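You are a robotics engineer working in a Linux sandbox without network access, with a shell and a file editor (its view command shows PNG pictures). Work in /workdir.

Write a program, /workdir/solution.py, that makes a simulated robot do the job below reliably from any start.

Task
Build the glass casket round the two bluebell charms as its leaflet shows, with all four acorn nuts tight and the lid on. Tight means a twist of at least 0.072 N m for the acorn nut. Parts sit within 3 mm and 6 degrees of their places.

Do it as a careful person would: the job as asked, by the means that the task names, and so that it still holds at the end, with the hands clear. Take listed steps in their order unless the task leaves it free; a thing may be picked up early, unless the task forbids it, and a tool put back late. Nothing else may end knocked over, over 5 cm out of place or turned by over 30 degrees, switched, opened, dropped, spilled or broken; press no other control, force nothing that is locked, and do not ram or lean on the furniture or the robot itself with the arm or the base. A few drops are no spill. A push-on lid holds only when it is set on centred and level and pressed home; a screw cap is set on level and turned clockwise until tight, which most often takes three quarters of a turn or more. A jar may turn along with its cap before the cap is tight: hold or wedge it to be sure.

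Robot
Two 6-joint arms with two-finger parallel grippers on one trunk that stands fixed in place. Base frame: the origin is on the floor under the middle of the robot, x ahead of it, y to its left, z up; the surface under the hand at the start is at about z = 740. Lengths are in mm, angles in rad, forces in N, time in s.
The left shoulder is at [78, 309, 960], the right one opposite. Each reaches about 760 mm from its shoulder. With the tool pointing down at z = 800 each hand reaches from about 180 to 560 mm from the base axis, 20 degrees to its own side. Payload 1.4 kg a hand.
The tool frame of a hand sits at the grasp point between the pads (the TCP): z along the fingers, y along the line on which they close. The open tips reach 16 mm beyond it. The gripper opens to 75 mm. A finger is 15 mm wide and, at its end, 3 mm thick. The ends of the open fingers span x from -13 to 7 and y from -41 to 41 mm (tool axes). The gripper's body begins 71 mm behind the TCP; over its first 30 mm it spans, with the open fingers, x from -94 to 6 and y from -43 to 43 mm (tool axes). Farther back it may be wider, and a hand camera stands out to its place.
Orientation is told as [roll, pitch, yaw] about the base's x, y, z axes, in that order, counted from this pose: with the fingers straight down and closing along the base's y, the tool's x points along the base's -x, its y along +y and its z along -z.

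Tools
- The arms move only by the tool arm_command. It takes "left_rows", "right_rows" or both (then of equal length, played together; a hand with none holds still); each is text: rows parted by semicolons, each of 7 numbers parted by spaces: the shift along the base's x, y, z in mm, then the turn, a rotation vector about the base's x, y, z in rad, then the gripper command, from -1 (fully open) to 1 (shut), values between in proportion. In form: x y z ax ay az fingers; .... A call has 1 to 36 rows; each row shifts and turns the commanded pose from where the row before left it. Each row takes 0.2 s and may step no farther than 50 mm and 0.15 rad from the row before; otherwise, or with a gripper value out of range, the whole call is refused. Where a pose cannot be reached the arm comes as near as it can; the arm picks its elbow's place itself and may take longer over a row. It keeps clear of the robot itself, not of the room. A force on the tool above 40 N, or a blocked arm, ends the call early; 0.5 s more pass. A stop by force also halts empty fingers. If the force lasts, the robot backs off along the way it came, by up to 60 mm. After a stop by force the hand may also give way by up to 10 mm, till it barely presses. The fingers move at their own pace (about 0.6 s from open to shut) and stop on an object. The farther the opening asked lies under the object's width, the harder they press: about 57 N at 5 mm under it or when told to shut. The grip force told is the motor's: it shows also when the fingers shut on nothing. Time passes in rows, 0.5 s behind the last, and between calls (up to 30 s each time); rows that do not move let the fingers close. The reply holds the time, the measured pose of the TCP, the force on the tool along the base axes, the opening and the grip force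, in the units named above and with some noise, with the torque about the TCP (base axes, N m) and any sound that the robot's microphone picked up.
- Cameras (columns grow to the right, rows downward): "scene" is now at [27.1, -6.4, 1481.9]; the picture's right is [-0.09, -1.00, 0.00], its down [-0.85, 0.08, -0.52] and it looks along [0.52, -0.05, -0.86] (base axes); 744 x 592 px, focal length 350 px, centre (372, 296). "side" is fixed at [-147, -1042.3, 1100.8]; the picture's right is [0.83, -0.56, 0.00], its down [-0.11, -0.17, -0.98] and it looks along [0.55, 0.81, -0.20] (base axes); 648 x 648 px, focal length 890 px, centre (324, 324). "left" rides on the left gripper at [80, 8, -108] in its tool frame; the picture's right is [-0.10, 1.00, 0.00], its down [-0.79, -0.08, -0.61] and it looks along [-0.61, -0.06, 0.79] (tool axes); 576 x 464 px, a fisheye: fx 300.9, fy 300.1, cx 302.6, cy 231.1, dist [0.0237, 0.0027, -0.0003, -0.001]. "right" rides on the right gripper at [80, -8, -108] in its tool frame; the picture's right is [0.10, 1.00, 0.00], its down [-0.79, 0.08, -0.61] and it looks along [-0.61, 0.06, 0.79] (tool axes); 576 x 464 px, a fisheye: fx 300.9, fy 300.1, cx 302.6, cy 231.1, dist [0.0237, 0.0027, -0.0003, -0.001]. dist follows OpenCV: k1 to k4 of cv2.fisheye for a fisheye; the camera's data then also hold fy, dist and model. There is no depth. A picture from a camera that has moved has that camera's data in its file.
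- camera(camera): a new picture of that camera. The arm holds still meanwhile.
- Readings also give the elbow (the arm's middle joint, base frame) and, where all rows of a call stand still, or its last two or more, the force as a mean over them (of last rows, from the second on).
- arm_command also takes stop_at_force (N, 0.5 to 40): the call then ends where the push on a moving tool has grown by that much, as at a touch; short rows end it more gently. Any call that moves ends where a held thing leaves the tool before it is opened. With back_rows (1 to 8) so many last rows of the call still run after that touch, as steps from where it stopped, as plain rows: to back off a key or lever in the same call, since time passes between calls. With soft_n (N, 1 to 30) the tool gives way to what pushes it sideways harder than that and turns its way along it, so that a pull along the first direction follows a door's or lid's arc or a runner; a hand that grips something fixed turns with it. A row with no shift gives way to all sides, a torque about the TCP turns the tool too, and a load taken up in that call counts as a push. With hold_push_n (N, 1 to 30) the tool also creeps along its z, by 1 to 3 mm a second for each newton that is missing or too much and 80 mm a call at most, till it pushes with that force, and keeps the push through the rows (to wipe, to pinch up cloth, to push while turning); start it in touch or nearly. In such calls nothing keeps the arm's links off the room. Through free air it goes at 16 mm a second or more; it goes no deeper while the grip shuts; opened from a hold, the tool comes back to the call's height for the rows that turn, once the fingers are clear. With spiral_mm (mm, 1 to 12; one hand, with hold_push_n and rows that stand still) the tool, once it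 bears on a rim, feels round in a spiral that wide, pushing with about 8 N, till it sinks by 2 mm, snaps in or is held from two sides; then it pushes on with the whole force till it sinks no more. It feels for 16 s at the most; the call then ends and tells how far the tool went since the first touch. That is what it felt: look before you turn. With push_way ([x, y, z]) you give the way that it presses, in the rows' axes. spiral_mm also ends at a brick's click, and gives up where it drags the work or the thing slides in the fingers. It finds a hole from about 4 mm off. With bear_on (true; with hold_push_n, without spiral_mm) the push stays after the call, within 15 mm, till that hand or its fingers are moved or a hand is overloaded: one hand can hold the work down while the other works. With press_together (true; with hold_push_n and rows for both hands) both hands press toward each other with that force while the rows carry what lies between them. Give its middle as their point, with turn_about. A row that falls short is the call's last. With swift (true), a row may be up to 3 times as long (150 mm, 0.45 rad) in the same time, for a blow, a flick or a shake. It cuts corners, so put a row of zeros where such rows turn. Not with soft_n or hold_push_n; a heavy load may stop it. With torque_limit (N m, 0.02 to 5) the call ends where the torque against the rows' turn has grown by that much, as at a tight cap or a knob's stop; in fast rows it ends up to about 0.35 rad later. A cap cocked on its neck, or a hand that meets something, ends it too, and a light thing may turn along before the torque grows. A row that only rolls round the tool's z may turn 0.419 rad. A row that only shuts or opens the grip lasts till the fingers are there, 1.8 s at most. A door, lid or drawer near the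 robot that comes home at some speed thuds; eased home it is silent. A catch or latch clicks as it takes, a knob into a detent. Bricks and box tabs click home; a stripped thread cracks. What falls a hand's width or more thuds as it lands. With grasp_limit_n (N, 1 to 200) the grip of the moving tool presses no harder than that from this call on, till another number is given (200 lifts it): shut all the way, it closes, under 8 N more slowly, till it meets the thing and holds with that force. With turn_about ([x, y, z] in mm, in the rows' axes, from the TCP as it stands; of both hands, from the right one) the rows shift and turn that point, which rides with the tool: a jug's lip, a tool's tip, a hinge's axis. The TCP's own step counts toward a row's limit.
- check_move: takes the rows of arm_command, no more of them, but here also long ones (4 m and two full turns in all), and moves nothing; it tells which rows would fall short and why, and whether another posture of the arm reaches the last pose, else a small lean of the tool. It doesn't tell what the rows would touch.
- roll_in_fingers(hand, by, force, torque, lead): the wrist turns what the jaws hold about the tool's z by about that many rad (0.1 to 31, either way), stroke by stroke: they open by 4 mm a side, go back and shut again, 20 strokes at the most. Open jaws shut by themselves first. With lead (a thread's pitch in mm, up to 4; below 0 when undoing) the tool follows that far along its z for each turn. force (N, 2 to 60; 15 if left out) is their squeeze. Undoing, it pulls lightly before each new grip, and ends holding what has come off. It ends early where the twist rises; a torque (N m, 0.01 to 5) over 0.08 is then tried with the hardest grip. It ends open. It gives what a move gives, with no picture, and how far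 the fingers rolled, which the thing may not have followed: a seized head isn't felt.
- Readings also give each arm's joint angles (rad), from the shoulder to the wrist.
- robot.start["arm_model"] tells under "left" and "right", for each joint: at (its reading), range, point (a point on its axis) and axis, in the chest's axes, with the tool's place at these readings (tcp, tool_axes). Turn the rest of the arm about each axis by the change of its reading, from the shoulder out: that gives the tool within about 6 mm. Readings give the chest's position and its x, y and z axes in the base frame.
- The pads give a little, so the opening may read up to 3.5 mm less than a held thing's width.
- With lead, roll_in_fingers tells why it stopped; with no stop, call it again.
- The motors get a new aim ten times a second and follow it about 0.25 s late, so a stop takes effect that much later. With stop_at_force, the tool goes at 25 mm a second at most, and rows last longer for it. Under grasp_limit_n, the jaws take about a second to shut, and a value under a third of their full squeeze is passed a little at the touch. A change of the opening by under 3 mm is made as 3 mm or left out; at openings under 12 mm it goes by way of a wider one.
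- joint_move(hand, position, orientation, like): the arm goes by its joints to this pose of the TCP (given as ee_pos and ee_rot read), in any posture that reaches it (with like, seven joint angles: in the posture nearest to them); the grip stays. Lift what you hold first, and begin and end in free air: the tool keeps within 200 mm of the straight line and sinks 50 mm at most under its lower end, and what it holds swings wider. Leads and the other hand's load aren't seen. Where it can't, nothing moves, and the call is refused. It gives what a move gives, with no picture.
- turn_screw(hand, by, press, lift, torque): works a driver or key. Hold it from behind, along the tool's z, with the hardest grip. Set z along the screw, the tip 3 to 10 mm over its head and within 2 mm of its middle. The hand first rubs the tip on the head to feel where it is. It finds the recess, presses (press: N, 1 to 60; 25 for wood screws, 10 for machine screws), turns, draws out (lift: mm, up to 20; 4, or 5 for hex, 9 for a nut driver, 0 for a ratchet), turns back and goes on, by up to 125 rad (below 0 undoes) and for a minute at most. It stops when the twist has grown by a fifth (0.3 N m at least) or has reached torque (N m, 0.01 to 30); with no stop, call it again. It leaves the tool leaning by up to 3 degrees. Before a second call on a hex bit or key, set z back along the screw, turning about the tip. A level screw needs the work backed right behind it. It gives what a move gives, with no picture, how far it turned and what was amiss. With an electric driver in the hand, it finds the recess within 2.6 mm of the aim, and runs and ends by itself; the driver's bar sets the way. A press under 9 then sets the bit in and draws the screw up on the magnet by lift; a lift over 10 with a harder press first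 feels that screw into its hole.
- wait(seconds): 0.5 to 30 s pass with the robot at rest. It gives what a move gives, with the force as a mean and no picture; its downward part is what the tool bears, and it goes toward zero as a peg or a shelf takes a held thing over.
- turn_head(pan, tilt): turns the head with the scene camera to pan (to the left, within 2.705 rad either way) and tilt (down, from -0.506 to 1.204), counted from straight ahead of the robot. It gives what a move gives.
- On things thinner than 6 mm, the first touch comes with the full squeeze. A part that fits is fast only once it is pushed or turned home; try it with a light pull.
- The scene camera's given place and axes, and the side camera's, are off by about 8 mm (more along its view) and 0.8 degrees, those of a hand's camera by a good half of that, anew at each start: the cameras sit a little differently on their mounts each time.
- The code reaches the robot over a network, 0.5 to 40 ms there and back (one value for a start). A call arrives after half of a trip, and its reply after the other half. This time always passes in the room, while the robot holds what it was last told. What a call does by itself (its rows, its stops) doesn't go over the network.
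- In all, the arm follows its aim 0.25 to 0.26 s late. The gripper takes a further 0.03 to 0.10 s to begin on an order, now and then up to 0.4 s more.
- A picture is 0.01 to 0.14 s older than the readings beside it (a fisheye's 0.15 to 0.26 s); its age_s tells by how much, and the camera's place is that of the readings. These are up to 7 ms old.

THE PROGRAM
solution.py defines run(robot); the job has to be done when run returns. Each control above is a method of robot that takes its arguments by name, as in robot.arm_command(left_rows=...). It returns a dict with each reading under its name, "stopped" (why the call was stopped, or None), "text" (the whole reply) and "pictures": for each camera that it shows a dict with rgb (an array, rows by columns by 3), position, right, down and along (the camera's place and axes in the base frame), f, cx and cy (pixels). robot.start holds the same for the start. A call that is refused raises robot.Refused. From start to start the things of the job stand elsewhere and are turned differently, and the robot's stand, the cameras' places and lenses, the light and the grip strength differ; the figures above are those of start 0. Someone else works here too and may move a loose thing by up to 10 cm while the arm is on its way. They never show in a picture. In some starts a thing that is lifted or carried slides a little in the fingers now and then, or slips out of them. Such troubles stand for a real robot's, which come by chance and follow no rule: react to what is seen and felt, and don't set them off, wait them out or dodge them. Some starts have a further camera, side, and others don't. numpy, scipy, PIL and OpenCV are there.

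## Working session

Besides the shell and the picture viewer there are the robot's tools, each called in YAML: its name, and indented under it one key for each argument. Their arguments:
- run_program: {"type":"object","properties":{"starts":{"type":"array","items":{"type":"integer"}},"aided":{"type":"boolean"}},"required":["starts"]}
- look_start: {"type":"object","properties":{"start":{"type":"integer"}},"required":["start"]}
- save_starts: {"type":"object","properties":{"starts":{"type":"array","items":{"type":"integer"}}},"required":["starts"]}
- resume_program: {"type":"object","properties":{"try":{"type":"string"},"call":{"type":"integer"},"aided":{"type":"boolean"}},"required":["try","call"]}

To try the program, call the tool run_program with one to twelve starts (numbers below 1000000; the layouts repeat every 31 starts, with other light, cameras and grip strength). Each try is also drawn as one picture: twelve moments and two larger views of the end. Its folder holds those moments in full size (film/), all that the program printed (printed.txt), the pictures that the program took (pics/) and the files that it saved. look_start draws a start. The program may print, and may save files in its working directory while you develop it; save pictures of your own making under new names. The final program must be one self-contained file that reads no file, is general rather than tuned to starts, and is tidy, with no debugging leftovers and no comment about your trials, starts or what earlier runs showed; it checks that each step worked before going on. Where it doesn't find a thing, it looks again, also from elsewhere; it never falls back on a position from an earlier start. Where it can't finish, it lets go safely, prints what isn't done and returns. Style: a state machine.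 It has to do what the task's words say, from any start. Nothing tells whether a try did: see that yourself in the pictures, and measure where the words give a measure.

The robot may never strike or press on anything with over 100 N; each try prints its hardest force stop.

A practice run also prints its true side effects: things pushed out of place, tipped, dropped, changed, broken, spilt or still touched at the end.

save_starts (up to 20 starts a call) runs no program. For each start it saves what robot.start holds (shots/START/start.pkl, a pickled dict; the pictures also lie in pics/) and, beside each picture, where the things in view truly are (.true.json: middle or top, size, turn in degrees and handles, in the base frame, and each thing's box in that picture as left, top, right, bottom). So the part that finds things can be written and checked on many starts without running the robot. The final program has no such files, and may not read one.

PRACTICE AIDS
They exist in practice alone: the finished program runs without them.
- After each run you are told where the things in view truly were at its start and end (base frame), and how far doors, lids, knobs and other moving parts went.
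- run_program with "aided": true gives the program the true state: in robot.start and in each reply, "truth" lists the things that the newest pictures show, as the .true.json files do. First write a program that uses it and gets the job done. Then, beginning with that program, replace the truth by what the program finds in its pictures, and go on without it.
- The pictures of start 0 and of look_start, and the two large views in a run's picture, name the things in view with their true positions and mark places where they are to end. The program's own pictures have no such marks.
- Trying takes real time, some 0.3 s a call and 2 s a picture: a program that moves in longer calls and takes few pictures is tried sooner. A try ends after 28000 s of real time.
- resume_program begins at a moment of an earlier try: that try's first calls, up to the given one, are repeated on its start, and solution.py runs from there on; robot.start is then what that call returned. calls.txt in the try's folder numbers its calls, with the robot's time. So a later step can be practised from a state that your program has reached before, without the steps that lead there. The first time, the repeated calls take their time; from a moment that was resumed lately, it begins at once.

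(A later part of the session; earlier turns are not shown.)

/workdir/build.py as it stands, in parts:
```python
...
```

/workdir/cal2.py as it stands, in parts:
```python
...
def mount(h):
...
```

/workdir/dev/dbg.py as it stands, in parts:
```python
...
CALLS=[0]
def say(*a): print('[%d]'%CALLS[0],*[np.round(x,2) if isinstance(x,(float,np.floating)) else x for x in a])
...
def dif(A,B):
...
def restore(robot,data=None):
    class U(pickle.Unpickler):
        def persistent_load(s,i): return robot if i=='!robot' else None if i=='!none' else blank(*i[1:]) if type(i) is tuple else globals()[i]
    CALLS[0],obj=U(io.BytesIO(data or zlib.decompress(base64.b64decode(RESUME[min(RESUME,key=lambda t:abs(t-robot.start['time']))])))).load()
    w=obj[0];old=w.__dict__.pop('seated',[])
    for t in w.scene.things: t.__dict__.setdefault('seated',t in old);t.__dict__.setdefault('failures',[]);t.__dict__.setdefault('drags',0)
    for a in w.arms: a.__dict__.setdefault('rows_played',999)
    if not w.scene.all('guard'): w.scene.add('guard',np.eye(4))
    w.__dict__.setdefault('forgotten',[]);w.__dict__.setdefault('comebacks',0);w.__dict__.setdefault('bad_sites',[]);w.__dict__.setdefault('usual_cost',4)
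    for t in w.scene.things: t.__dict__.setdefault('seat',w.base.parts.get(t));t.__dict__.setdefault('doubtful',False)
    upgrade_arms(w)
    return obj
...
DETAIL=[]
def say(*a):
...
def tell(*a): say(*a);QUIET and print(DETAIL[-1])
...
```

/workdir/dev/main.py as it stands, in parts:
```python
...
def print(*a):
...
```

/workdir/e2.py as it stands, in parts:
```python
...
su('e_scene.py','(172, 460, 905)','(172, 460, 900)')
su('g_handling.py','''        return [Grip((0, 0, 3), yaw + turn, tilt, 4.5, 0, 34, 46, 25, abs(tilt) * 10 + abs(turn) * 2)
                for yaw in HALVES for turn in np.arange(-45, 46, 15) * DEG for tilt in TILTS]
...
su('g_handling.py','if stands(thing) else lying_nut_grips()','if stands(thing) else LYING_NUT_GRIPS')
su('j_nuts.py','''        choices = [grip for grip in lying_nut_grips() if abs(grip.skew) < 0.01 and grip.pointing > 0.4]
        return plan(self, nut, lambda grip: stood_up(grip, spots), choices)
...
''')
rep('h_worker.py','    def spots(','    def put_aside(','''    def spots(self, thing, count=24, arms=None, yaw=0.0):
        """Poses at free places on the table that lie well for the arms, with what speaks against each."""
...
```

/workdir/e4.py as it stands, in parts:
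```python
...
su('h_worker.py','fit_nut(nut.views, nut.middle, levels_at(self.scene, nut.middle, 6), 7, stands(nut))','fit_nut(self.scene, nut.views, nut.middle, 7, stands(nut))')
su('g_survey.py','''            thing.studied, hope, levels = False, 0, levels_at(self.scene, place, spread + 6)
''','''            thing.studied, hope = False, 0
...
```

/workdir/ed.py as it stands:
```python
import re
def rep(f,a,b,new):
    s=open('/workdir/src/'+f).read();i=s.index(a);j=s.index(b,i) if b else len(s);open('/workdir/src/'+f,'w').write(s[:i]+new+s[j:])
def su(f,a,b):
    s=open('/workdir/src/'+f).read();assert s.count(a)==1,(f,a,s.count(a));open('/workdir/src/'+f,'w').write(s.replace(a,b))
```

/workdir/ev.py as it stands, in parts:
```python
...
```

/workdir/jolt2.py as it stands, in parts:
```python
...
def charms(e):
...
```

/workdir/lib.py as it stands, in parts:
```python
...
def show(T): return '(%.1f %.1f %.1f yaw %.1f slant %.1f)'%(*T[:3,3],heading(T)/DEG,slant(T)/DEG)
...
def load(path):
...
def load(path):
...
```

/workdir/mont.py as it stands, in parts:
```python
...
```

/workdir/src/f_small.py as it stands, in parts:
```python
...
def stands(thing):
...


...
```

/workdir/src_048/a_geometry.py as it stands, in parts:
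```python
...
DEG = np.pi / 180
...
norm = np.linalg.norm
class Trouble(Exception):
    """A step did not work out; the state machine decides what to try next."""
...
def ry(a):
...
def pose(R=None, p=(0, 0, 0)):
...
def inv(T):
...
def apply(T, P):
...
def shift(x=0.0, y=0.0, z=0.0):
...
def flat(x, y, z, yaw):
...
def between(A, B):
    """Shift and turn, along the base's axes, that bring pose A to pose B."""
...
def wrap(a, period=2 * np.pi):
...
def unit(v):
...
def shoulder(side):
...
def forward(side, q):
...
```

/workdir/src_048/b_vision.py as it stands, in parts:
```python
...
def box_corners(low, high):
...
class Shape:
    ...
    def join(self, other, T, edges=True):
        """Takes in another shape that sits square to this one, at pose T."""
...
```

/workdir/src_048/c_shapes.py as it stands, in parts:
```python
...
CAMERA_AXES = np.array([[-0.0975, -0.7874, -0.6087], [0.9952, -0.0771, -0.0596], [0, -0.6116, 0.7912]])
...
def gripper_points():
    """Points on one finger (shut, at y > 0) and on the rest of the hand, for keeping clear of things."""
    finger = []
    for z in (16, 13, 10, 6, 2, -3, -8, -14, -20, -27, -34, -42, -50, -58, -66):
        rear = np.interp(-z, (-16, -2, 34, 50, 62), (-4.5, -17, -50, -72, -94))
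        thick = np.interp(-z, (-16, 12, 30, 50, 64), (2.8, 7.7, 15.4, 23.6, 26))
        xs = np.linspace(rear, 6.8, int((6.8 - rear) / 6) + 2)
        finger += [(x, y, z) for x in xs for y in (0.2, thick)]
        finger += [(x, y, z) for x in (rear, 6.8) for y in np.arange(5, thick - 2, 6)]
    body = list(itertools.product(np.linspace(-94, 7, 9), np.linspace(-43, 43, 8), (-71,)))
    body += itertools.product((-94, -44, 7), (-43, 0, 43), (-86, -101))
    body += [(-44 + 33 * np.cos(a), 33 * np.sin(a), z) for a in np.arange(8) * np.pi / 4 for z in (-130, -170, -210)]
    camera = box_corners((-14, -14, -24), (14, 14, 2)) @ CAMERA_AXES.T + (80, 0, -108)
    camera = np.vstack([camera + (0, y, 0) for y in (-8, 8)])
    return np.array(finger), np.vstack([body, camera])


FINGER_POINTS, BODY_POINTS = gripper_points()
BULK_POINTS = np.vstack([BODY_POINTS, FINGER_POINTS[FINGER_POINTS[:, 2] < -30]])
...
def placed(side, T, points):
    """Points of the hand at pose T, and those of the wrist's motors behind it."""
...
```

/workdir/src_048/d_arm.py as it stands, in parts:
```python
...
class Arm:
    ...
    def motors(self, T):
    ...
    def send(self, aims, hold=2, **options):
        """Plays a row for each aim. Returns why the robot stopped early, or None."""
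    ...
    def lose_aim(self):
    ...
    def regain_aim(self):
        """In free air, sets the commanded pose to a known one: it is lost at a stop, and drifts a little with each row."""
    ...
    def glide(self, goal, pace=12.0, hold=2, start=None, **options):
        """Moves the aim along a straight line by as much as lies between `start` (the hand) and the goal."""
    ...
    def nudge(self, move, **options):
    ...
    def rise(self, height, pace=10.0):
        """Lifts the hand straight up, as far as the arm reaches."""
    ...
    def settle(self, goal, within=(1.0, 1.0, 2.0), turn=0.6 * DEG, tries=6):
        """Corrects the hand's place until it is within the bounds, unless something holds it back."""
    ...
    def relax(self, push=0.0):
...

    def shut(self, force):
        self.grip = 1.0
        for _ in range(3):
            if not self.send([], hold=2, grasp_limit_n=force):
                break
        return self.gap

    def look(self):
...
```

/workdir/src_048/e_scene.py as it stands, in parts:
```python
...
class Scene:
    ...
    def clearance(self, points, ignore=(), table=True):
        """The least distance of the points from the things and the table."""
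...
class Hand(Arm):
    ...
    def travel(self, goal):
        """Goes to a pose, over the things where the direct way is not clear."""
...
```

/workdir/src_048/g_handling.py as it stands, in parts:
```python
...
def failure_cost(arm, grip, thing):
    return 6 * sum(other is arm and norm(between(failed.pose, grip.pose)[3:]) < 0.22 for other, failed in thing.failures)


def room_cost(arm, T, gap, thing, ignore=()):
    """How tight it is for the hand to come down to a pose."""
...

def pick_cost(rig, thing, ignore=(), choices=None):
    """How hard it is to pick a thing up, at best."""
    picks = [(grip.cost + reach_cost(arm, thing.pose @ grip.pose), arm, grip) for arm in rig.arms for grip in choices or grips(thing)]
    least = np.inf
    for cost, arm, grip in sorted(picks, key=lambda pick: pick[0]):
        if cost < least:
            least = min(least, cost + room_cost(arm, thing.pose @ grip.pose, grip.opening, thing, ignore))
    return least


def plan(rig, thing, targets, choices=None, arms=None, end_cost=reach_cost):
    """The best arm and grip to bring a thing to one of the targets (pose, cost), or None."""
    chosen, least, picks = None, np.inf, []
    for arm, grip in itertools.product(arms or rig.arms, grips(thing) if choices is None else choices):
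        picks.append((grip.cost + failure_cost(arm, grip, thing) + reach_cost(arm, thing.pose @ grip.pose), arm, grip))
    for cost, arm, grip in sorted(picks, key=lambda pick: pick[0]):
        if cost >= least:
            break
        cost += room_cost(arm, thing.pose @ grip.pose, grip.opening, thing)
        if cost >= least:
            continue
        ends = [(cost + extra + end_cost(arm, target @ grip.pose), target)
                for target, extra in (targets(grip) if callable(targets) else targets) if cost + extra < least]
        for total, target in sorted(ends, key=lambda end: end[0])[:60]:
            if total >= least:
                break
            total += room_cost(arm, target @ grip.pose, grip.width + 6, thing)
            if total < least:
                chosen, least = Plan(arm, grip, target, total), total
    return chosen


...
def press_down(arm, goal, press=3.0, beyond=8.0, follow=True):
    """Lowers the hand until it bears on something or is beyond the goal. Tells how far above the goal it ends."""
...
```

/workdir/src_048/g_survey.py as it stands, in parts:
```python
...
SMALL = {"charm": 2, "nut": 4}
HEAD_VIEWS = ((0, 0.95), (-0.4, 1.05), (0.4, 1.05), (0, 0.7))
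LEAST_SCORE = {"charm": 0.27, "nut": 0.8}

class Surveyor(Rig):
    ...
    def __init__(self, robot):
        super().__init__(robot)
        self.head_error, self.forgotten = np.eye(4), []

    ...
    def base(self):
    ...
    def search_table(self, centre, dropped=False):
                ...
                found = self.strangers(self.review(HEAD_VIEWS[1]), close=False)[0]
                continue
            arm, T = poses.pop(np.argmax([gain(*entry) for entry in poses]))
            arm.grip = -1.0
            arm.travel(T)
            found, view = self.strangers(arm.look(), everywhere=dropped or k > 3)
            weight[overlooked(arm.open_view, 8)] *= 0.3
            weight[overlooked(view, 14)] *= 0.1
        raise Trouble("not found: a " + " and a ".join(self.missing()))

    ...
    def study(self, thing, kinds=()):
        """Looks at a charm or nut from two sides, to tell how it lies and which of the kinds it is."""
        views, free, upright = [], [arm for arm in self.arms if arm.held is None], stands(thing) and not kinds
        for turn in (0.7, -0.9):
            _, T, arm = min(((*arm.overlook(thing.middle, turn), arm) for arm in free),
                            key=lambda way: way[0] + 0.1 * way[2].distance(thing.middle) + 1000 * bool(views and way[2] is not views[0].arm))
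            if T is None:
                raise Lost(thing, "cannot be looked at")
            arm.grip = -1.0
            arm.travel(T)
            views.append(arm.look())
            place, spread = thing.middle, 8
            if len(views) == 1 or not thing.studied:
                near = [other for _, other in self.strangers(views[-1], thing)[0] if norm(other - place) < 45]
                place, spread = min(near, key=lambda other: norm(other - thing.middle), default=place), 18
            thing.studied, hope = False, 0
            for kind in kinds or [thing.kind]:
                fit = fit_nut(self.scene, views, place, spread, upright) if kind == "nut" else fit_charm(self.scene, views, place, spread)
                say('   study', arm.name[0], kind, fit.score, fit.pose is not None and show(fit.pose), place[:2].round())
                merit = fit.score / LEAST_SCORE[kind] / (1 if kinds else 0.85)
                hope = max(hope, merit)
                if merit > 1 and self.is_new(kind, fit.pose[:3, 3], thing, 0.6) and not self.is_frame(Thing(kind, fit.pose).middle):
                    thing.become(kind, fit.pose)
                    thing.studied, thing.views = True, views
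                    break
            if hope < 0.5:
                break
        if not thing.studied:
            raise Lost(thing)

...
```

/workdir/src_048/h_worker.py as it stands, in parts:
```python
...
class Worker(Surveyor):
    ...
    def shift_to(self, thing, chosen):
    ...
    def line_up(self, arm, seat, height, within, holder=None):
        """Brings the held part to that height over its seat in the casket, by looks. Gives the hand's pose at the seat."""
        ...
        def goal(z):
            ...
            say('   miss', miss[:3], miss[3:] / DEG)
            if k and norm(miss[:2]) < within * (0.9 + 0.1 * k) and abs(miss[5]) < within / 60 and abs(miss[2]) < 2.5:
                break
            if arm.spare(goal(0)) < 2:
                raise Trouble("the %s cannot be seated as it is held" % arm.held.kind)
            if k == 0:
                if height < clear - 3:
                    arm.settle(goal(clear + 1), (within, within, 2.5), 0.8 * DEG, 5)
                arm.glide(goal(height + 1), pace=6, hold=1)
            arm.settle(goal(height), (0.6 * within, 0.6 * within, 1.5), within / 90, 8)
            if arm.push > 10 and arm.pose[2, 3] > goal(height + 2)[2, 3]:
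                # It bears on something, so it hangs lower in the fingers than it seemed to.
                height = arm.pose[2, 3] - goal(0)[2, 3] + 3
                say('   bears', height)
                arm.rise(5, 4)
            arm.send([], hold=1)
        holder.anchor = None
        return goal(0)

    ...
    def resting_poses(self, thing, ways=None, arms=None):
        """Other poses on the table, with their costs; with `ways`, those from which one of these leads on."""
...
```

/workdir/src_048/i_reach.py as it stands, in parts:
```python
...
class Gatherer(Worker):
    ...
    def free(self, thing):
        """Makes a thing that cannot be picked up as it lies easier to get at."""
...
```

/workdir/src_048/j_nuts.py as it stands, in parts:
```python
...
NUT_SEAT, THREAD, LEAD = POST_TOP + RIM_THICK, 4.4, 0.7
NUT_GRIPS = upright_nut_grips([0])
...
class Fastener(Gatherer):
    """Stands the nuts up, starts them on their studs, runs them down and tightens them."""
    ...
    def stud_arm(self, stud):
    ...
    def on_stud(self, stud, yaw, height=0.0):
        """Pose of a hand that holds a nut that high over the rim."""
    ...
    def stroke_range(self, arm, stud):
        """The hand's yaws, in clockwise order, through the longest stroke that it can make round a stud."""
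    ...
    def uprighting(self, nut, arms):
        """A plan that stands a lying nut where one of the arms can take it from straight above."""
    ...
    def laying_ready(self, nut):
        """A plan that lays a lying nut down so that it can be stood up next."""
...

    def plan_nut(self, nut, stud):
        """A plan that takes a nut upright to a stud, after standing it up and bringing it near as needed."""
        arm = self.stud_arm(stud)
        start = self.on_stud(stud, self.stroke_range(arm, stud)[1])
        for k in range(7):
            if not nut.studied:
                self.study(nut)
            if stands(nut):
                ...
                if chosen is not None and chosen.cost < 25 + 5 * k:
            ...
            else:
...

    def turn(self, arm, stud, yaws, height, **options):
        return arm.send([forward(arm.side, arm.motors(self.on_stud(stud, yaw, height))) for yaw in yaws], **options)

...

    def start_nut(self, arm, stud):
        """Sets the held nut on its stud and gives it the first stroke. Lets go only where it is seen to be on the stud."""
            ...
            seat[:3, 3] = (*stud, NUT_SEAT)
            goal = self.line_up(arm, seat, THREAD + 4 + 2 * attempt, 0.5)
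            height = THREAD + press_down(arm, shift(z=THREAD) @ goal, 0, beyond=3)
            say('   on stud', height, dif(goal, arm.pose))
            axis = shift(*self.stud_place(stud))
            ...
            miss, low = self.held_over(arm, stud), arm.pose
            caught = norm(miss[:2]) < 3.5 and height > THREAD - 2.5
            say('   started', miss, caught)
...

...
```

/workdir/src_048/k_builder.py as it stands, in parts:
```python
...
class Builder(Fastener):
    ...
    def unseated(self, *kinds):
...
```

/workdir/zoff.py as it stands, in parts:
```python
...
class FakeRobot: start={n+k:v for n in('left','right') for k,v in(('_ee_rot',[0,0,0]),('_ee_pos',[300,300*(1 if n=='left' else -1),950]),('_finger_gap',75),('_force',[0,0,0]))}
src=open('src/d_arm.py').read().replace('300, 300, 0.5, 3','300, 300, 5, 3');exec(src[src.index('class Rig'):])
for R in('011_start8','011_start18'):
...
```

```bash
cd /workdir; export OMP_NUM_THREADS=1; cat > e1.py <<'EOF'
from ed import *
su('c_shapes.py','''    camera = box_corners((-14, -14, -24), (14, 14, 2)) @ CAMERA_AXES.T + (80, 0, -108)
    camera = np.vstack([camera + (0, y, 0) for y in (-8, 8)])
    return np.array(finger), np.vstack([body, camera])''','''    camera = [p for p in itertools.product(np.linspace(-22, 22, 6), np.linspace(-14, 14, 5), (-24, -15, -7, 2))
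              if abs(p[0]) == 22 or abs(p[1]) == 14 or p[2] == 2]
    return np.array(finger), np.vstack([body, np.array(camera) @ ry(-0.658).T[[1, 0, 2]] + (80, 0, -108)])''')
su('g_handling.py','''    return 6 * sum(other is arm and norm(between(failed.pose, grip.pose)[3:]) < 0.22 for other, failed in thing.failures)''',
'''    return 6 * sum(other is arm and norm(between(failed.pose, grip.pose)[3:]) < 0.22 for other, failed in thing.failures) ** 2''')
su('g_handling.py','''def pick_cost(rig''','''def approach_cost(arm, grip, thing, ignore=()):
    """How tight it is for the hand to get at a thing, and whether something hides a small one from its camera."""
    T = thing.pose @ grip.pose
    cost = room_cost(arm, T, grip.opening, thing, ignore)
    if thing.kind in SMALL and cost < np.inf:
        line = np.linspace(apply(shift(z=28) @ T, arm.mount[:3, 3]), thing.middle, 25)[:-3]
        cost += 12 * (arm.scene.clearance(line, [thing, *ignore], table=False) < 3)
    return cost


def pick_cost(rig''')
su('g_handling.py','''cost + room_cost(arm, thing.pose @ grip.pose, grip.opening, thing, ignore))''','''cost + approach_cost(arm, grip, thing, ignore))''')
su('g_handling.py','''        cost += room_cost(arm, thing.pose @ grip.pose, grip.opening, thing)
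''','''        cost += approach_cost(arm, grip, thing)
''')
su('g_survey.py','"nut": 0.8}','"nut": 0.66}')
su('g_survey.py','''self.head_error, self.forgotten = np.eye(4), []''','''self.head_error, self.forgotten, self.vain_searches = np.eye(4), [], 0''')
su('g_survey.py','''        raise Trouble("not found: a "''','''        self.vain_searches += 1
        raise Trouble("not found: a "''')
su('g_survey.py','''merit = fit.score / LEAST_SCORE[kind] / (1 if kinds else 0.85)''','''merit = fit.score / LEAST_SCORE[kind] * (1 + 0.15 * min(self.vain_searches + (not kinds), 2))''')
su('h_worker.py','''                arm.glide(goal(height + 1), pace=6, hold=1)
''','''                arm.glide(goal(height + 1), pace=6, hold=1)
                arm.relax()
''')
rep('j_nuts.py','    def plan_nut(','    def turn(','''    def plan_staging(self, nut, arm, haste):
        """A plan that brings a nut a step nearer to standing ready for an arm. Roundabout ones count against it by `haste`."""
        planners = [lambda: self.uprighting(nut, [arm]), lambda: self.uprighting(nut, self.arms), lambda: self.laying_ready(nut),
                    lambda: plan(self, nut, self.resting_poses(nut, arms=[arm])), lambda: plan(self, nut, self.resting_poses(nut))]
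        chosen, least = None, np.inf
        for rank, planner in enumerate(planners[3 * stands(nut):]):
            option = planner() if least > 18 + haste * rank else None
            if option is not None and option.cost + haste * rank < least:
                chosen, least = option, option.cost + haste * rank
        return chosen

    def plan_nut(self, nut, stud):
        """A plan that takes a nut upright to a stud, after standing it up and bringing it near as needed."""
        arm = self.stud_arm(stud)
        start = self.on_stud(stud, self.stroke_range(arm, stud)[1])
        for k in range(7):
            if not nut.studied:
                self.study(nut)
            if stands(nut):
                chosen = plan(self, nut, lambda grip: [(start @ inv(grip.pose), 0)], NUT_GRIPS, [arm])
                if chosen is not None and chosen.cost < 25 + 5 * k:
                    return chosen
            staging = self.plan_staging(nut, arm, 10 + 8 * k)
            if staging is None:
                self.free(nut)
            else:
                self.shift_to(nut, staging)
        raise Trouble("a nut does not come to stand within reach")

''')
su('j_nuts.py','''    def start_nut(self, arm, stud):''','''    def ease_on(self, arm, goal):
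        """Lowers the held nut onto its stud. It must be well centred: else it jerks the casket, which turns the charms."""
        for attempt in range(6):
            if attempt:
                arm.glide(shift(z=THREAD + 14) @ goal, pace=6, hold=0)
            for height in (7, 4.5):
                arm.glide(shift(z=THREAD + height) @ goal, pace=6, hold=1)
            say('   ease', dif(goal, arm.pose))
            if norm((arm.pose - goal)[:2, 3]) < 0.45 + 0.08 * attempt:
                break
        arm.creep(int((arm.pose - goal)[2, 3] / 1.5))
        say('   crept', dif(goal, arm.pose), arm.force)
        return THREAD + press_down(arm, shift(z=THREAD) @ goal, 0, beyond=3, follow=False)

    def start_nut(self, arm, stud):''')
su('j_nuts.py','''            goal = self.line_up(arm, seat, THREAD + 4 + 2 * attempt, 0.5)
            height = THREAD + press_down(arm, shift(z=THREAD) @ goal, 0, beyond=3)
''','''            goal = self.line_up(arm, seat, THREAD + 9, 0.8)
            height = self.ease_on(arm, goal)
''')
su('j_nuts.py','''caught = norm(miss[:2]) < 3.5 and height > THREAD - 2.5''','''caught = norm(miss[:2]) < 2.4 and miss[2] < THREAD + 0.25 and height > THREAD - 2.5''')
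su('d_arm.py','''    def shut(self, force):''','''    def creep(self, rows):
        """Lets the robot lower a hand that points down until it touches. That goes straighter than rows do."""
        if not self.send([], hold=rows, hold_push_n=2):
            self.aim, self.rows_played = shift(z=self.push - 3) @ self.aim, np.inf

    def shut(self, force):''')
EOF
python3 e1.py; sed -i "s/w.__dict__.setdefault('forgotten',\[\])/w.__dict__.setdefault('forgotten',[]);w.__dict__.setdefault('vain_searches',0)/" dev/dbg.py lib.py; grep -n "SMALL =" src/*.py; grep -n "room_cost(" src/*.py; python3 - <<'EOF'
from lib import *
old=box_corners((-14, -14, -24), (14, 14, 2)) @ CAMERA_AXES.T + (80, 0, -108)
print(old); new=BODY_POINTS[BODY_POINTS[:,0]>40]; print(len(new),len(BODY_POINTS),new.min(0),new.max(0)); print(new[[0,3,16,19]])
print(ry(-0.658).T[[1,0,2]]); print(CAMERA_AXES.T)
EOF
```

```text
src/g_survey.py:7:SMALL = {"charm": 2, "nut": 4}
src/g_handling.py:133:def room_cost(arm, T, gap, thing, ignore=()):
src/g_handling.py:147:    cost = room_cost(arm, T, grip.opening, thing, ignore)
src/g_handling.py:180:            total += room_cost(arm, target @ grip.pose, grip.width + 6, thing)
src/g_handling.py:194:        cost += room_cost(arm, target @ grip.pose, grip.width + 6, thing)
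src/i_reach.py:74:            cost += room_cost(arm, T, grip.opening, rim, self.scene.all("rim board"))
src/j_nuts.py:210:            cost += max(110 - max(apart), 0) / 3 + room_cost(helper, T, 0, self.scene.one("rim"))
[[ 107.    -11.42 -118.43]
 [  91.17  -12.97  -97.86]
 [  84.95  -13.58 -135.55]
 [  69.12  -15.13 -114.98]
 [ 104.27   16.44 -118.43]
 [  88.44   14.89  -97.86]
 [  82.22   14.28 -135.55]
 [  66.39   12.73 -114.98]]
84 198 [  67.7   -22.   -135.55] [105.75  22.   -97.86]
[[  83.6   -22.   -135.55]
 [  67.7   -22.   -114.98]
 [ 105.75  -22.   -118.43]
 [  89.85  -22.    -97.86]]
[[ 0.    1.    0.  ]
 [ 0.79  0.    0.61]
 [-0.61  0.    0.79]]
[[-0.1   1.    0.  ]
 [-0.79 -0.08 -0.61]
 [-0.61 -0.06  0.79]]
```

```bash
cd /workdir; export OMP_NUM_THREADS=1; cat > dev/exp.py <<'EOF'
def state_now(w):
    tr=w.robot.last_truth;b=[t for t in tr if t['name']=='casket base'][0];B=flat(*b['centre'][:2],740,b['yaw']*DEG);out=[]
    for c in tr:
        if c['name']=='bluebell charm':
            p=apply(inv(B),c['centre']);out.append((round(p[0]),round(p[1]),round(wrap((c['yaw']-b['yaw'])*DEG,np.pi)/DEG)))
    n=[(t['centre'][2],t['tilt']) for t in tr if t['name']=='acorn nut' and t['centre'][2]>800]
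    return ' '.join('%d,%d,%d'%o for o in sorted(out))+' n%d/%d'%n[0]
def start_nut(self,arm,stud):
    yaws=self.stroke_range(arm,stud)[1:]
    for k in range(14):
        seat=inv(self.base.pose)@self.on_stud(stud,yaws[0])@arm.hold
        seat[:3,3]=(*stud,NUT_SEAT);c0=CALLS[0]
        goal=self.line_up(arm,seat,THREAD+9,0.8);s0=state_now(self);c1=CALLS[0]
        h=self.ease_on(arm,goal);c2=CALLS[0]
        arm.look();s1=state_now(self)
        lines=[l.split(']')[1].strip()[:26] for l in DETAIL if 'ease' in l or 'crept' in l][-2:]
        f=arm.force
        arm.rise(20,4)
        tell(c1-c0,c2-c1,round(h,1),f,s0,'|',s1,lines)
    raise SystemExit
Fastener.start_nut=start_nut
EOF
python3 build.py dbg runs/048_start161/ck_0606*.pkl QUIET=True MAXSET=0 exp main; python3 lint.py | grep -v ^unused
```

```text
048_start161 call 606 time 1000.5
undefined traceback in step
set()
```

resume_program:
  try: "048_start161"
  call: 606
  aided: true

```text
start 161: the program ran to its end; ended at 1874 s after 892 calls; force stops 0; side effects: casket nut is still touched; picture: runs/052_start161/film.png
truly, at the start (base frame, mm): casket base middle [554.0, 144.0, 773.0], turned -174.0 degrees; velvet cushion middle [392.0, 207.0, 746.0], turned 50.0 degrees; bluebell charm middle [359.0, -230.0, 746.0], turned 4.0 degrees; bluebell charm middle [481.0, -31.0, 746.0], turned 15.0 degrees; long pane middle [554.0, 419.0, 771.0], turned -71.0 degrees; short pane middle [509.0, 403.0, 771.0], turned -71.0 degrees; long pane middle [463.0, 387.0, 771.0], turned -71.0 degrees; short pane middle [418.0, 371.0, 771.0], turned -71.0 degrees; casket rim middle [590.0, 8.0, 759.0], turned -90.0 degrees; casket lid middle [367.0, 2.0, 753.0], turned -29.0 degrees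; acorn nut middle [417.0, 88.0, 747.0], turned 129.0 degrees; acorn nut middle [347.0, 96.0, 747.0], turned 19.0 degrees; acorn nut middle [408.0, -176.0, 755.0], turned -4.0 degrees; acorn nut middle [726.0, -98.0, 747.0], turned -55.0 degrees; glass pearl middle [460.0, -345.0, 755.0], turned 0.0 degrees; pane board middle [486.0, 395.0, 750.0], turned -71.0 degrees
truly, at the end (base frame, mm): casket base middle [431.0, 245.0, 787.0], turned -58.0 degrees; velvet cushion middle [431.0, 247.0, 771.0], turned -58.0 degrees; bluebell charm middle [452.0, 225.0, 777.0], turned -70.0 degrees; bluebell charm middle [425.0, 270.0, 785.0], turned -60.0 degrees; long pane middle [399.0, 226.0, 782.0], turned 122.0 degrees; short pane middle [461.0, 197.0, 780.0], turned 31.0 degrees; long pane middle [462.0, 263.0, 794.0], turned -58.0 degrees; short pane middle [401.0, 292.0, 796.0], turned 31.0 degrees; casket rim middle [429.0, 240.0, 813.0], turned -58.0 degrees; casket lid middle [362.0, -346.0, 753.0], turned -90.0 degrees; acorn nut middle [443.0, 114.0, 746.0], turned 32.0 degrees; acorn nut middle [429.0, 303.0, 842.0], turned -90.0 degrees; acorn nut middle [408.0, -173.0, 754.0], turned 81.0 degrees; acorn nut middle [395.0, 157.0, 746.0], turned 0.0 degrees; pane board middle [485.0, 394.0, 750.0], turned -71.0 degrees; casket leaflet middle [757.0, 203.0, 873.0], turned -91.0 degrees
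[671] 17 8 3.5 [ 0.7 -0.3  5.1] -25,9,1 27,9,0 n824/0 | -25,9,1 27,9,0 n816/0 ['ease (-0.22 -0.12 10.81 | ', 'crept (1.41 -0.96 3.94 | -']
[704] 10 20 2.4 [-1.2  1.7  5.3] -25,9,-1 28,9,-5 n825/1 | -25,11,-3 29,9,-13 n815/0 ['ease (0.51 -0.31 10.48 | -', 'crept (2.03 -0.83 2.75 | -']
[782] 59 16 2.7 [1.  1.  4.1] -24,9,-3 29,7,-13 n826/5 | -24,10,-4 30,7,-13 n815/0 ['ease (0.52 0.01 12.32 | 0.', 'crept (4.88 -2.73 6.96 | -']
[851] 54 12 8.3 [ 2.4 -0.2  5.3] -24,10,-4 30,8,-13 n825/5 | -23,9,-3 30,7,-13 n821/3 ['ease (0.32 0.49 11.95 | 0.', 'crept (1.94 0.24 8.80 | 0.']
[914] 49 11 10.0 [0.7 1.1 2.2] -24,9,-4 30,8,-13 n823/4 | -23,9,-4 30,8,-13 n821/3 ['ease (-0.13 0.05 12.15 | 0', 'crept (3.15 -1.11 10.29 | ']
[979] 53 9 10.2 [2.1 0.9 5.8] -24,9,-3 30,7,-13 n825/4 | -24,9,-3 30,7,-12 n823/3 ['ease (0.13 -0.38 12.35 | -', 'crept (0.49 -0.72 11.28 | ']
[1038] 42 14 12.1 [0.9 1.  2.1] -24,8,-3 30,7,-12 n824/4 | -23,8,-4 29,6,-13 n824/3 ['ease (0.41 -0.45 12.61 | 0', 'crept (0.49 -0.19 12.50 | ']
[1106] 51 14 2.4 [-0.7  1.   6.5] -24,8,-3 30,7,-12 n825/3 | -23,7,-3 30,6,-12 n815/4 ['ease (0.39 -0.11 11.93 | 0', 'crept (0.27 -0.14 11.83 | ']
[1175] 50 16 2.3 [ 1.1 -0.2  5.2] -23,8,-3 30,7,-12 n824/2 | -23,7,-3 31,7,-12 n815/4 ['ease (0.21 0.32 12.55 | -0', 'crept (0.89 0.19 11.17 | -']
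[1240] 44 18 2.7 [1.1 1.3 6.6] -23,7,-3 30,6,-12 n825/3 | -23,7,-3 31,6,-13 n815/3 ['ease (0.37 0.29 12.50 | 0.', 'crept (5.76 0.41 3.49 | 0.']
[1296] 37 16 3.2 [1.2 1.  4.2] -24,8,-3 30,7,-12 n824/2 | -23,7,-3 30,6,-12 n815/3 ['ease (-0.23 0.09 11.76 | 0', 'crept (2.07 0.23 8.48 | 0.']
[1362] 54 9 3.9 [-0.2  0.5  3.1] -23,7,-3 30,7,-12 n824/2 | -23,7,-3 29,6,-12 n815/3 ['ease (0.21 0.37 11.53 | 0.', 'crept (2.17 0.37 6.34 | 0.']
[1428] 54 9 3.6 [1.5 1.8 2.9] -24,8,-2 30,7,-12 n823/3 | -23,8,-3 31,6,-12 n815/0 ['ease (-0.38 0.08 12.06 | -', 'crept (4.60 1.39 6.66 | 0.']
[1498] 52 15 11.3 [1.2 1.1 4.8] -23,8,-2 30,7,-12 n824/5 | -23,8,-3 30,6,-12 n823/4 ['ease (0.47 0.37 12.38 | 0.', 'crept (0.55 0.58 11.98 | 0']
```

```bash
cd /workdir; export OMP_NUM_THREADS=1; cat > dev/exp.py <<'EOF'
def start_nut(self,arm,stud):
    yaws=self.stroke_range(arm,stud)[1:]
    spot=stud*np.array([.5,1.0])
    goal=self.on_stud(spot,yaws[0])
    arm.travel(shift(z=35)@goal)
    rad=unit(goal[:2,3]-shoulder(arm.side)[:2])
    def rt(d): return np.round([d[:2]@rad,d[1]*rad[0]-d[0]*rad[1],d[2]],2)
    for k in range(20):
        arm.rise(max(30-(arm.pose[2,3]-goal[2,3]),4),6);arm.regain_aim()
        arm.glide(shift(z=17)@goal,pace=6,hold=1)
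        arm.glide(shift(z=14)@goal,pace=6,hold=1)
        p0=arm.pose;lag=rt(arm.reading[:3,3]-arm.aim[:3,3])
        if k%2==0:
            way=forward(arm.side,arm.motors(shift(z=-5)@p0))[:3,3]-forward(arm.side,arm.motors(p0))[:3,3]
            arm.send([],hold=3,hold_push_n=2,push_way=unit(way).tolist())
            tell('push',rt(p0[:3,3]-goal[:3,3]),'lag',lag,'moved',rt(arm.pose[:3,3]-p0[:3,3]),rt(unit(way)))
            arm.lose_aim()
        else:
            arm.nudge((0,0,-5),hold=1)
            tell('   nudge',rt(p0[:3,3]-goal[:3,3]),'lag',lag,'moved',rt(arm.pose[:3,3]-p0[:3,3]))
    raise SystemExit
Fastener.start_nut=start_nut
EOF
python3 build.py dbg runs/048_start161/ck_0606*.pkl QUIET=True MAXSET=0 exp main
```

```text
048_start161 call 606 time 1000.5
```

resume_program:
  try: "048_start161"
  call: 606
  aided: true

```text
start 161: the program ran to its end; ended at 1207 s after 137 calls; force stops 0; side effects: casket nut is still touched; picture: runs/053_start161/film.png
truly, at the start (base frame, mm): casket base middle [554.0, 144.0, 773.0], turned -174.0 degrees; velvet cushion middle [392.0, 207.0, 746.0], turned 50.0 degrees; bluebell charm middle [359.0, -230.0, 746.0], turned 4.0 degrees; bluebell charm middle [481.0, -31.0, 746.0], turned 15.0 degrees; long pane middle [554.0, 419.0, 771.0], turned -71.0 degrees; short pane middle [509.0, 403.0, 771.0], turned -71.0 degrees; long pane middle [463.0, 387.0, 771.0], turned -71.0 degrees; short pane middle [418.0, 371.0, 771.0], turned -71.0 degrees; casket rim middle [590.0, 8.0, 759.0], turned -90.0 degrees; casket lid middle [367.0, 2.0, 753.0], turned -29.0 degrees; acorn nut middle [417.0, 88.0, 747.0], turned 129.0 degrees; acorn nut middle [347.0, 96.0, 747.0], turned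 19.0 degrees; acorn nut middle [408.0, -176.0, 755.0], turned -4.0 degrees; acorn nut middle [726.0, -98.0, 747.0], turned -55.0 degrees; glass pearl middle [460.0, -345.0, 755.0], turned 0.0 degrees; pane board middle [486.0, 395.0, 750.0], turned -71.0 degrees
truly, at the end (base frame, mm): casket base middle [370.0, -10.0, 773.0], turned -90.0 degrees; velvet cushion middle [371.0, -10.0, 758.0], turned -90.0 degrees; bluebell charm middle [379.0, -37.0, 767.0], turned -90.0 degrees; bluebell charm middle [379.0, 15.0, 767.0], turned -89.0 degrees; long pane middle [333.0, -10.0, 775.0], turned 90.0 degrees; short pane middle [370.0, -68.0, 775.0], turned 0.0 degrees; long pane middle [408.0, -11.0, 775.0], turned -90.0 degrees; short pane middle [371.0, 47.0, 775.0], turned 0.0 degrees; casket rim middle [371.0, -11.0, 800.0], turned -90.0 degrees; casket lid middle [362.0, -346.0, 753.0], turned -90.0 degrees; acorn nut middle [417.0, 88.0, 747.0], turned 129.0 degrees; acorn nut middle [407.0, 18.0, 822.0], turned -114.0 degrees; acorn nut middle [408.0, -173.0, 754.0], turned 81.0 degrees; acorn nut middle [387.0, 134.0, 746.0], turned 43.0 degrees; rim board middle [591.0, 8.0, 748.0], turned -90.0 degrees; acorn board middle [510.0, -146.0, 744.0], turned -90.0 degrees
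[647] push [-0.51 -0.29 13.48] lag [0.31 1.03 2.07] moved [-0.12  0.18 -7.55] [-0.   -0.01 -1.  ]
[653]    nudge [-0.9  -0.71 13.16] lag [ 0.42 -0.27  2.36] moved [ 0.72  0.02 -4.68]
[657] push [-0.85 -0.72 13.62] lag [-0.62 -1.3   1.79] moved [ 1.18  0.48 -5.69] [-0.   -0.01 -1.  ]
[663]    nudge [ 1.12 -0.12 14.38] lag [ 1.32 -0.93  3.76] moved [-0.14  0.04 -5.31]
[667] push [-0.23 -0.03 15.  ] lag [ 0.26 -0.72  2.78] moved [ 0.78  0.27 -7.96] [-0.   -0.01 -1.  ]
[673]    nudge [ 0.15  0.14 14.48] lag [ 0.96 -0.73  3.76] moved [-0.44 -0.01 -5.66]
[677] push [-0.85  0.2  15.2 ] lag [-0.31 -0.74  2.73] moved [ 1.33 -0.08 -6.47] [-0.   -0.01 -1.  ]
[683]    nudge [-0.18 -0.07 11.87] lag [ 0.8  -0.46  1.46] moved [ 0.46  0.17 -3.13]
[687] push [ 0.59  0.49 15.51] lag [0.21 1.   1.34] moved [ 0.44  0.24 -5.61] [-0.   -0.01 -1.  ]
[693]    nudge [ 0.33  0.48 15.63] lag [-0.33  0.11  2.36] moved [-0.28  0.03 -5.  ]
[697] push [ 0.11  0.17 16.42] lag [-0.07  0.92  3.62] moved [ 0.5   0.07 -7.27] [-0.   -0.01 -1.  ]
[703]    nudge [-0.68 -0.   12.68] lag [-0.28  0.07  1.46] moved [ 1.6   0.02 -2.92]
[707] push [ 1.52  0.38 16.68] lag [0.69 1.01 2.07] moved [ 0.68 -0.25 -6.67] [-0.   -0.01 -1.  ]
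[713]    nudge [ 0.82 -0.   14.59] lag [ 0.73 -0.55  3.26] moved [-0.34  0.08 -5.51]
[717] push [ 0.24  0.42 15.35] lag [ 0.44 -0.55  3.08] moved [-0.47 -0.02 -8.54] [-0.   -0.01 -1.  ]
[723]    nudge [-1.33 -0.22 12.88] lag [-0.2  -1.24  2.36] moved [ 1.29  0.36 -3.17]
[727] push [ 1.06  0.01 14.32] lag [ 0.44 -0.55  2.82] moved [-0.55  0.08 -6.62] [-0.   -0.01 -1.  ]
[733]    nudge [-1.27 -0.02 10.76] lag [-0.44 -0.25  0.96] moved [ 0.91 -0.06 -2.99]
[737] push [ 0.26  0.14 14.32] lag [0.88 0.51 1.98] moved [ 0.39 -0.05 -5.81] [-0.   -0.01 -1.  ]
[743]    nudge [ 1.15  0.19 15.71] lag [ 1.31 -0.08  3.36] moved [-0.81  0.14 -5.56]
```

```bash
cd /workdir; export OMP_NUM_THREADS=1; cat > e1.py <<'EOF'
from ed import *
rep('d_arm.py','    def creep(','    def shut(','')
rep('j_nuts.py','    def ease_on(','    def start_nut(','''    def ease_on(self, arm, goal):
        """Lowers the held nut onto its stud. Off the middle, it would jerk the casket and turn the charms in their recesses.

        The joints' friction sets a descending hand aside, so the descent is tried in the air until it ends over the stud.
        """
        for attempt in range(6):
            arm.nudge((0, 0, goal[2, 3] + THREAD + 1.5 - arm.pose[2, 3] + arm.push), pace=6, hold=1)
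            miss = (goal - arm.pose)[:2, 3]
            say('   ease', dif(goal, arm.pose))
            if norm(miss) < 0.55 + 0.1 * attempt or attempt == 5:
                break
            arm.nudge((*0.8 * miss, 14), hold=0)
        arm.nudge((*0.4 * miss, -5.5), hold=1)
        say('   eased', dif(goal, arm.pose))
        return THREAD + press_down(arm, shift(z=THREAD) @ goal, 0, beyond=3, follow=False)

''')
su('j_nuts.py','THREAD + 9, 0.8)','THREAD + 12, 0.8)')
EOF
python3 e1.py; cat > dev/exp.py <<'EOF'
def start_nut(self,arm,stud):
    yaws=self.stroke_range(arm,stud)[1:]
    global press_down
    press_down=lambda *a,**k:0
    for k in range(16):
        goal=self.on_stud(np.array([(-40,20,40,-20)[k%4],(30,-30)[k//4%2]]),yaws[0],12)
        arm.rise(10);arm.travel(shift(z=THREAD+28)@goal)
        arm.glide(shift(z=THREAD+13)@goal,pace=6,hold=1);arm.relax()
        arm.settle(shift(z=THREAD+12)@goal,(.5,.5,1.5),.8/90,8)
        n=len(DETAIL);self.ease_on(arm,goal)
        tell(' '.join(l.split('(')[1].split('|')[0]+'|' for l in DETAIL[n:] if 'ease' in l))
    raise SystemExit
Fastener.start_nut=start_nut
EOF
python3 build.py dbg runs/048_start161/ck_0606*.pkl QUIET=True MAXSET=0 exp main; python3 lint.py | grep -v ^unused
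```

```text
048_start161 call 606 time 1000.5
undefined traceback in step
set()
```

resume_program:
  try: "048_start161"
  call: 606
  aided: true

```text
start 161: the program ran to its end; ended at 1333 s after 254 calls; force stops 0; side effects: casket nut is still touched; picture: runs/054_start161/film.png
truly, at the start (base frame, mm): casket base middle [554.0, 144.0, 773.0], turned -174.0 degrees; velvet cushion middle [392.0, 207.0, 746.0], turned 50.0 degrees; bluebell charm middle [359.0, -230.0, 746.0], turned 4.0 degrees; bluebell charm middle [481.0, -31.0, 746.0], turned 15.0 degrees; long pane middle [554.0, 419.0, 771.0], turned -71.0 degrees; short pane middle [509.0, 403.0, 771.0], turned -71.0 degrees; long pane middle [463.0, 387.0, 771.0], turned -71.0 degrees; short pane middle [418.0, 371.0, 771.0], turned -71.0 degrees; casket rim middle [590.0, 8.0, 759.0], turned -90.0 degrees; casket lid middle [367.0, 2.0, 753.0], turned -29.0 degrees; acorn nut middle [417.0, 88.0, 747.0], turned 129.0 degrees; acorn nut middle [347.0, 96.0, 747.0], turned 19.0 degrees; acorn nut middle [408.0, -176.0, 755.0], turned -4.0 degrees; acorn nut middle [726.0, -98.0, 747.0], turned -55.0 degrees; glass pearl middle [460.0, -345.0, 755.0], turned 0.0 degrees; pane board middle [486.0, 395.0, 750.0], turned -71.0 degrees
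truly, at the end (base frame, mm): casket base middle [370.0, -10.0, 773.0], turned -90.0 degrees; velvet cushion middle [371.0, -10.0, 758.0], turned -90.0 degrees; bluebell charm middle [379.0, -37.0, 767.0], turned -90.0 degrees; bluebell charm middle [379.0, 15.0, 767.0], turned -89.0 degrees; long pane middle [333.0, -10.0, 775.0], turned 90.0 degrees; short pane middle [370.0, -68.0, 775.0], turned 0.0 degrees; long pane middle [408.0, -11.0, 775.0], turned -90.0 degrees; short pane middle [371.0, 47.0, 775.0], turned 0.0 degrees; casket rim middle [371.0, -11.0, 800.0], turned -90.0 degrees; casket lid middle [362.0, -346.0, 753.0], turned -90.0 degrees; acorn nut middle [417.0, 88.0, 747.0], turned 129.0 degrees; acorn nut middle [340.0, 11.0, 826.0], turned -109.0 degrees; acorn nut middle [408.0, -173.0, 754.0], turned 81.0 degrees; acorn nut middle [387.0, 134.0, 746.0], turned 43.0 degrees; acorn board middle [510.0, -146.0, 744.0], turned -90.0 degrees; rim board middle [591.0, 8.0, 748.0], turned -90.0 degrees
[659] 1.17 -0.64 9.06 | 0.96 -0.47 9.06 | 0.09 0.08 9.37 | -0.90 0.98 2.75 |
[672] 1.40 -1.67 9.51 | -0.59 0.12 6.26 | -0.36 -0.15 3.16 |
[680] -0.41 -0.33 9.05 | -0.03 -0.44 3.30 |
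[693] 1.26 -0.12 8.87 | 0.10 0.75 8.12 | 0.87 -0.22 9.06 | 0.26 0.33 8.27 | 0.29 0.28 2.86 |
[705] 0.40 -0.47 7.75 | 1.37 -1.39 8.52 | 0.13 -0.23 8.90 | -0.30 0.31 2.87 |
[721] 0.31 -0.70 9.59 | -0.19 -0.13 9.32 | -0.63 0.18 3.33 |
[734] 1.44 -1.50 11.89 | 0.41 -0.18 10.26 | 0.07 -0.54 4.43 |
[750] 1.55 -0.90 10.61 | 0.23 0.24 10.74 | 0.56 0.21 4.83 |
[762] -0.05 -0.89 10.44 | 0.05 -0.88 11.11 | -0.45 -0.50 11.01 | -0.39 -0.44 4.73 |
[779] 1.98 -1.51 12.26 | -0.99 0.89 8.68 | 0.40 -0.70 10.45 | -0.50 0.20 9.41 | -0.12 -0.11 5.46 |
[789] 0.68 -0.76 10.21 | -0.31 0.25 8.21 | -0.48 0.50 2.91 |
[799] 1.31 -0.75 10.40 | 0.88 -0.18 9.85 | 0.33 0.28 9.55 | 0.13 0.52 3.18 |
[816] 0.56 -0.48 9.38 | 0.98 -0.66 9.59 | 0.21 0.26 9.99 | 0.00 0.93 3.64 |
[830] -0.16 0.32 9.42 | 0.64 -0.42 5.03 |
[846] 1.62 -0.94 10.10 | 0.47 -0.13 10.51 | 0.65 -0.23 4.80 |
[860] 0.37 -1.03 7.40 | 0.08 -0.50 7.67 | -0.49 0.14 1.61 |
```

```bash
cd /workdir; export OMP_NUM_THREADS=1; python3 ev.py 048_start157 925 990 | cut -c1-170 | head -24; ls runs/048_start177 | grep ck_1[0-2]; cat > t.py <<'EOF'
from lib import *
def say(*a): pass
import lib; lib.say=say
w,s=load('048_start157/ck_0929_fit_nuts.pkl')
for nut in w.unseated('nut'):
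    print(show(nut.pose),dif(w.base.pose,nut.pose),nut.studied)
    for arm in w.arms:
        t=time.time();p=w.plan_staging(nut,arm,10)
        print('  ',arm.name,p and (p.arm.name,round(p.cost,1),round(p.grip.tilt/DEG),show(p.target),round(w.scene.clearance(placed(p.arm.side,nut.pose@p.grip.pose,BULK_POINTS),[nut],False),1)),round(time.time()-t,1))
EOF
python3 t.py
```

```text
926 touch 18.63 (6.92 0.83 18.63 | 0.96 -1.63 1.25)
926 fit_nuts: the fingers came down on the nut
926 STATE recover 1607 1642.0
929 STATE check_parts 1612 1646.5
929 STATE fit_cushion 1612 1646.5
929 STATE fit_charms 1612 1646.5
929 STATE fit_panes 1612 1646.5
929 STATE return_rack 1612 1646.5
929 STATE gather_nuts 1612 1646.5
929 STATE fit_rim 1612 1646.5
929 STATE fit_nuts 1612 1646.5
929 take nut left tilt 40 cost 23.92 (376.6 -163.3 746.4 yaw 94.6 slant 90.0) -> (328.0 120.0 741.6 yaw 180.0 slant 15.0)
932 confirm nut 0.47 [ 0.  0. -0.]
932 refit nut 0.68 (-0.56 -0.02 0.00 | 0.01 0.00 -4.58)
934 STOP arm_command stopped in row 7 (left hand): the arm was blocked (hand on something outside); the commanded pose is now the measured one
938 touch 17.64 (3.25 1.44 17.64 | 1.16 -0.37 1.69)
938 fit_nuts: the fingers came down on the nut
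938 STATE recover 1630 1657.3
941 STATE check_parts 1636 1661.8
941 STATE fit_cushion 1636 1661.8
941 STATE fit_charms 1636 1661.8
941 STATE fit_panes 1636 1661.8
941 STATE return_rack 1636 1661.8
941 STATE gather_nuts 1636 1661.8
ck_1086_fit_nuts.pkl
ck_1096_recover.pkl
ck_1152_recover.pkl
ck_1208_recover.pkl
ck_1260_recover.pkl
(376.6 -163.3 746.4 yaw 94.6 slant 90.0) (46.15 -147.41 6.82 | 7.93 -126.07 -126.28) True
   left ('right', np.float64(2.6), 0, '(335.0 -156.0 746.5 yaw 180.0 slant 90.0)', np.float64(35.0)) 1.4
   right ('right', np.float64(2.6), 0, '(335.0 -156.0 746.5 yaw 180.0 slant 90.0)', np.float64(35.0)) 1.4
(418.0 -156.0 746.2 yaw 0.1 slant 89.7) (87.58 -140.08 6.55 | 67.13 70.27 67.54) False
   left ('right', np.float64(2.6), 0, '(328.0 -149.0 746.5 yaw -90.0 slant 90.0)', np.float64(34.7)) 1.3
   right ('right', np.float64(2.6), 0, '(328.0 -149.0 746.5 yaw -90.0 slant 90.0)', np.float64(34.7)) 1.3
```

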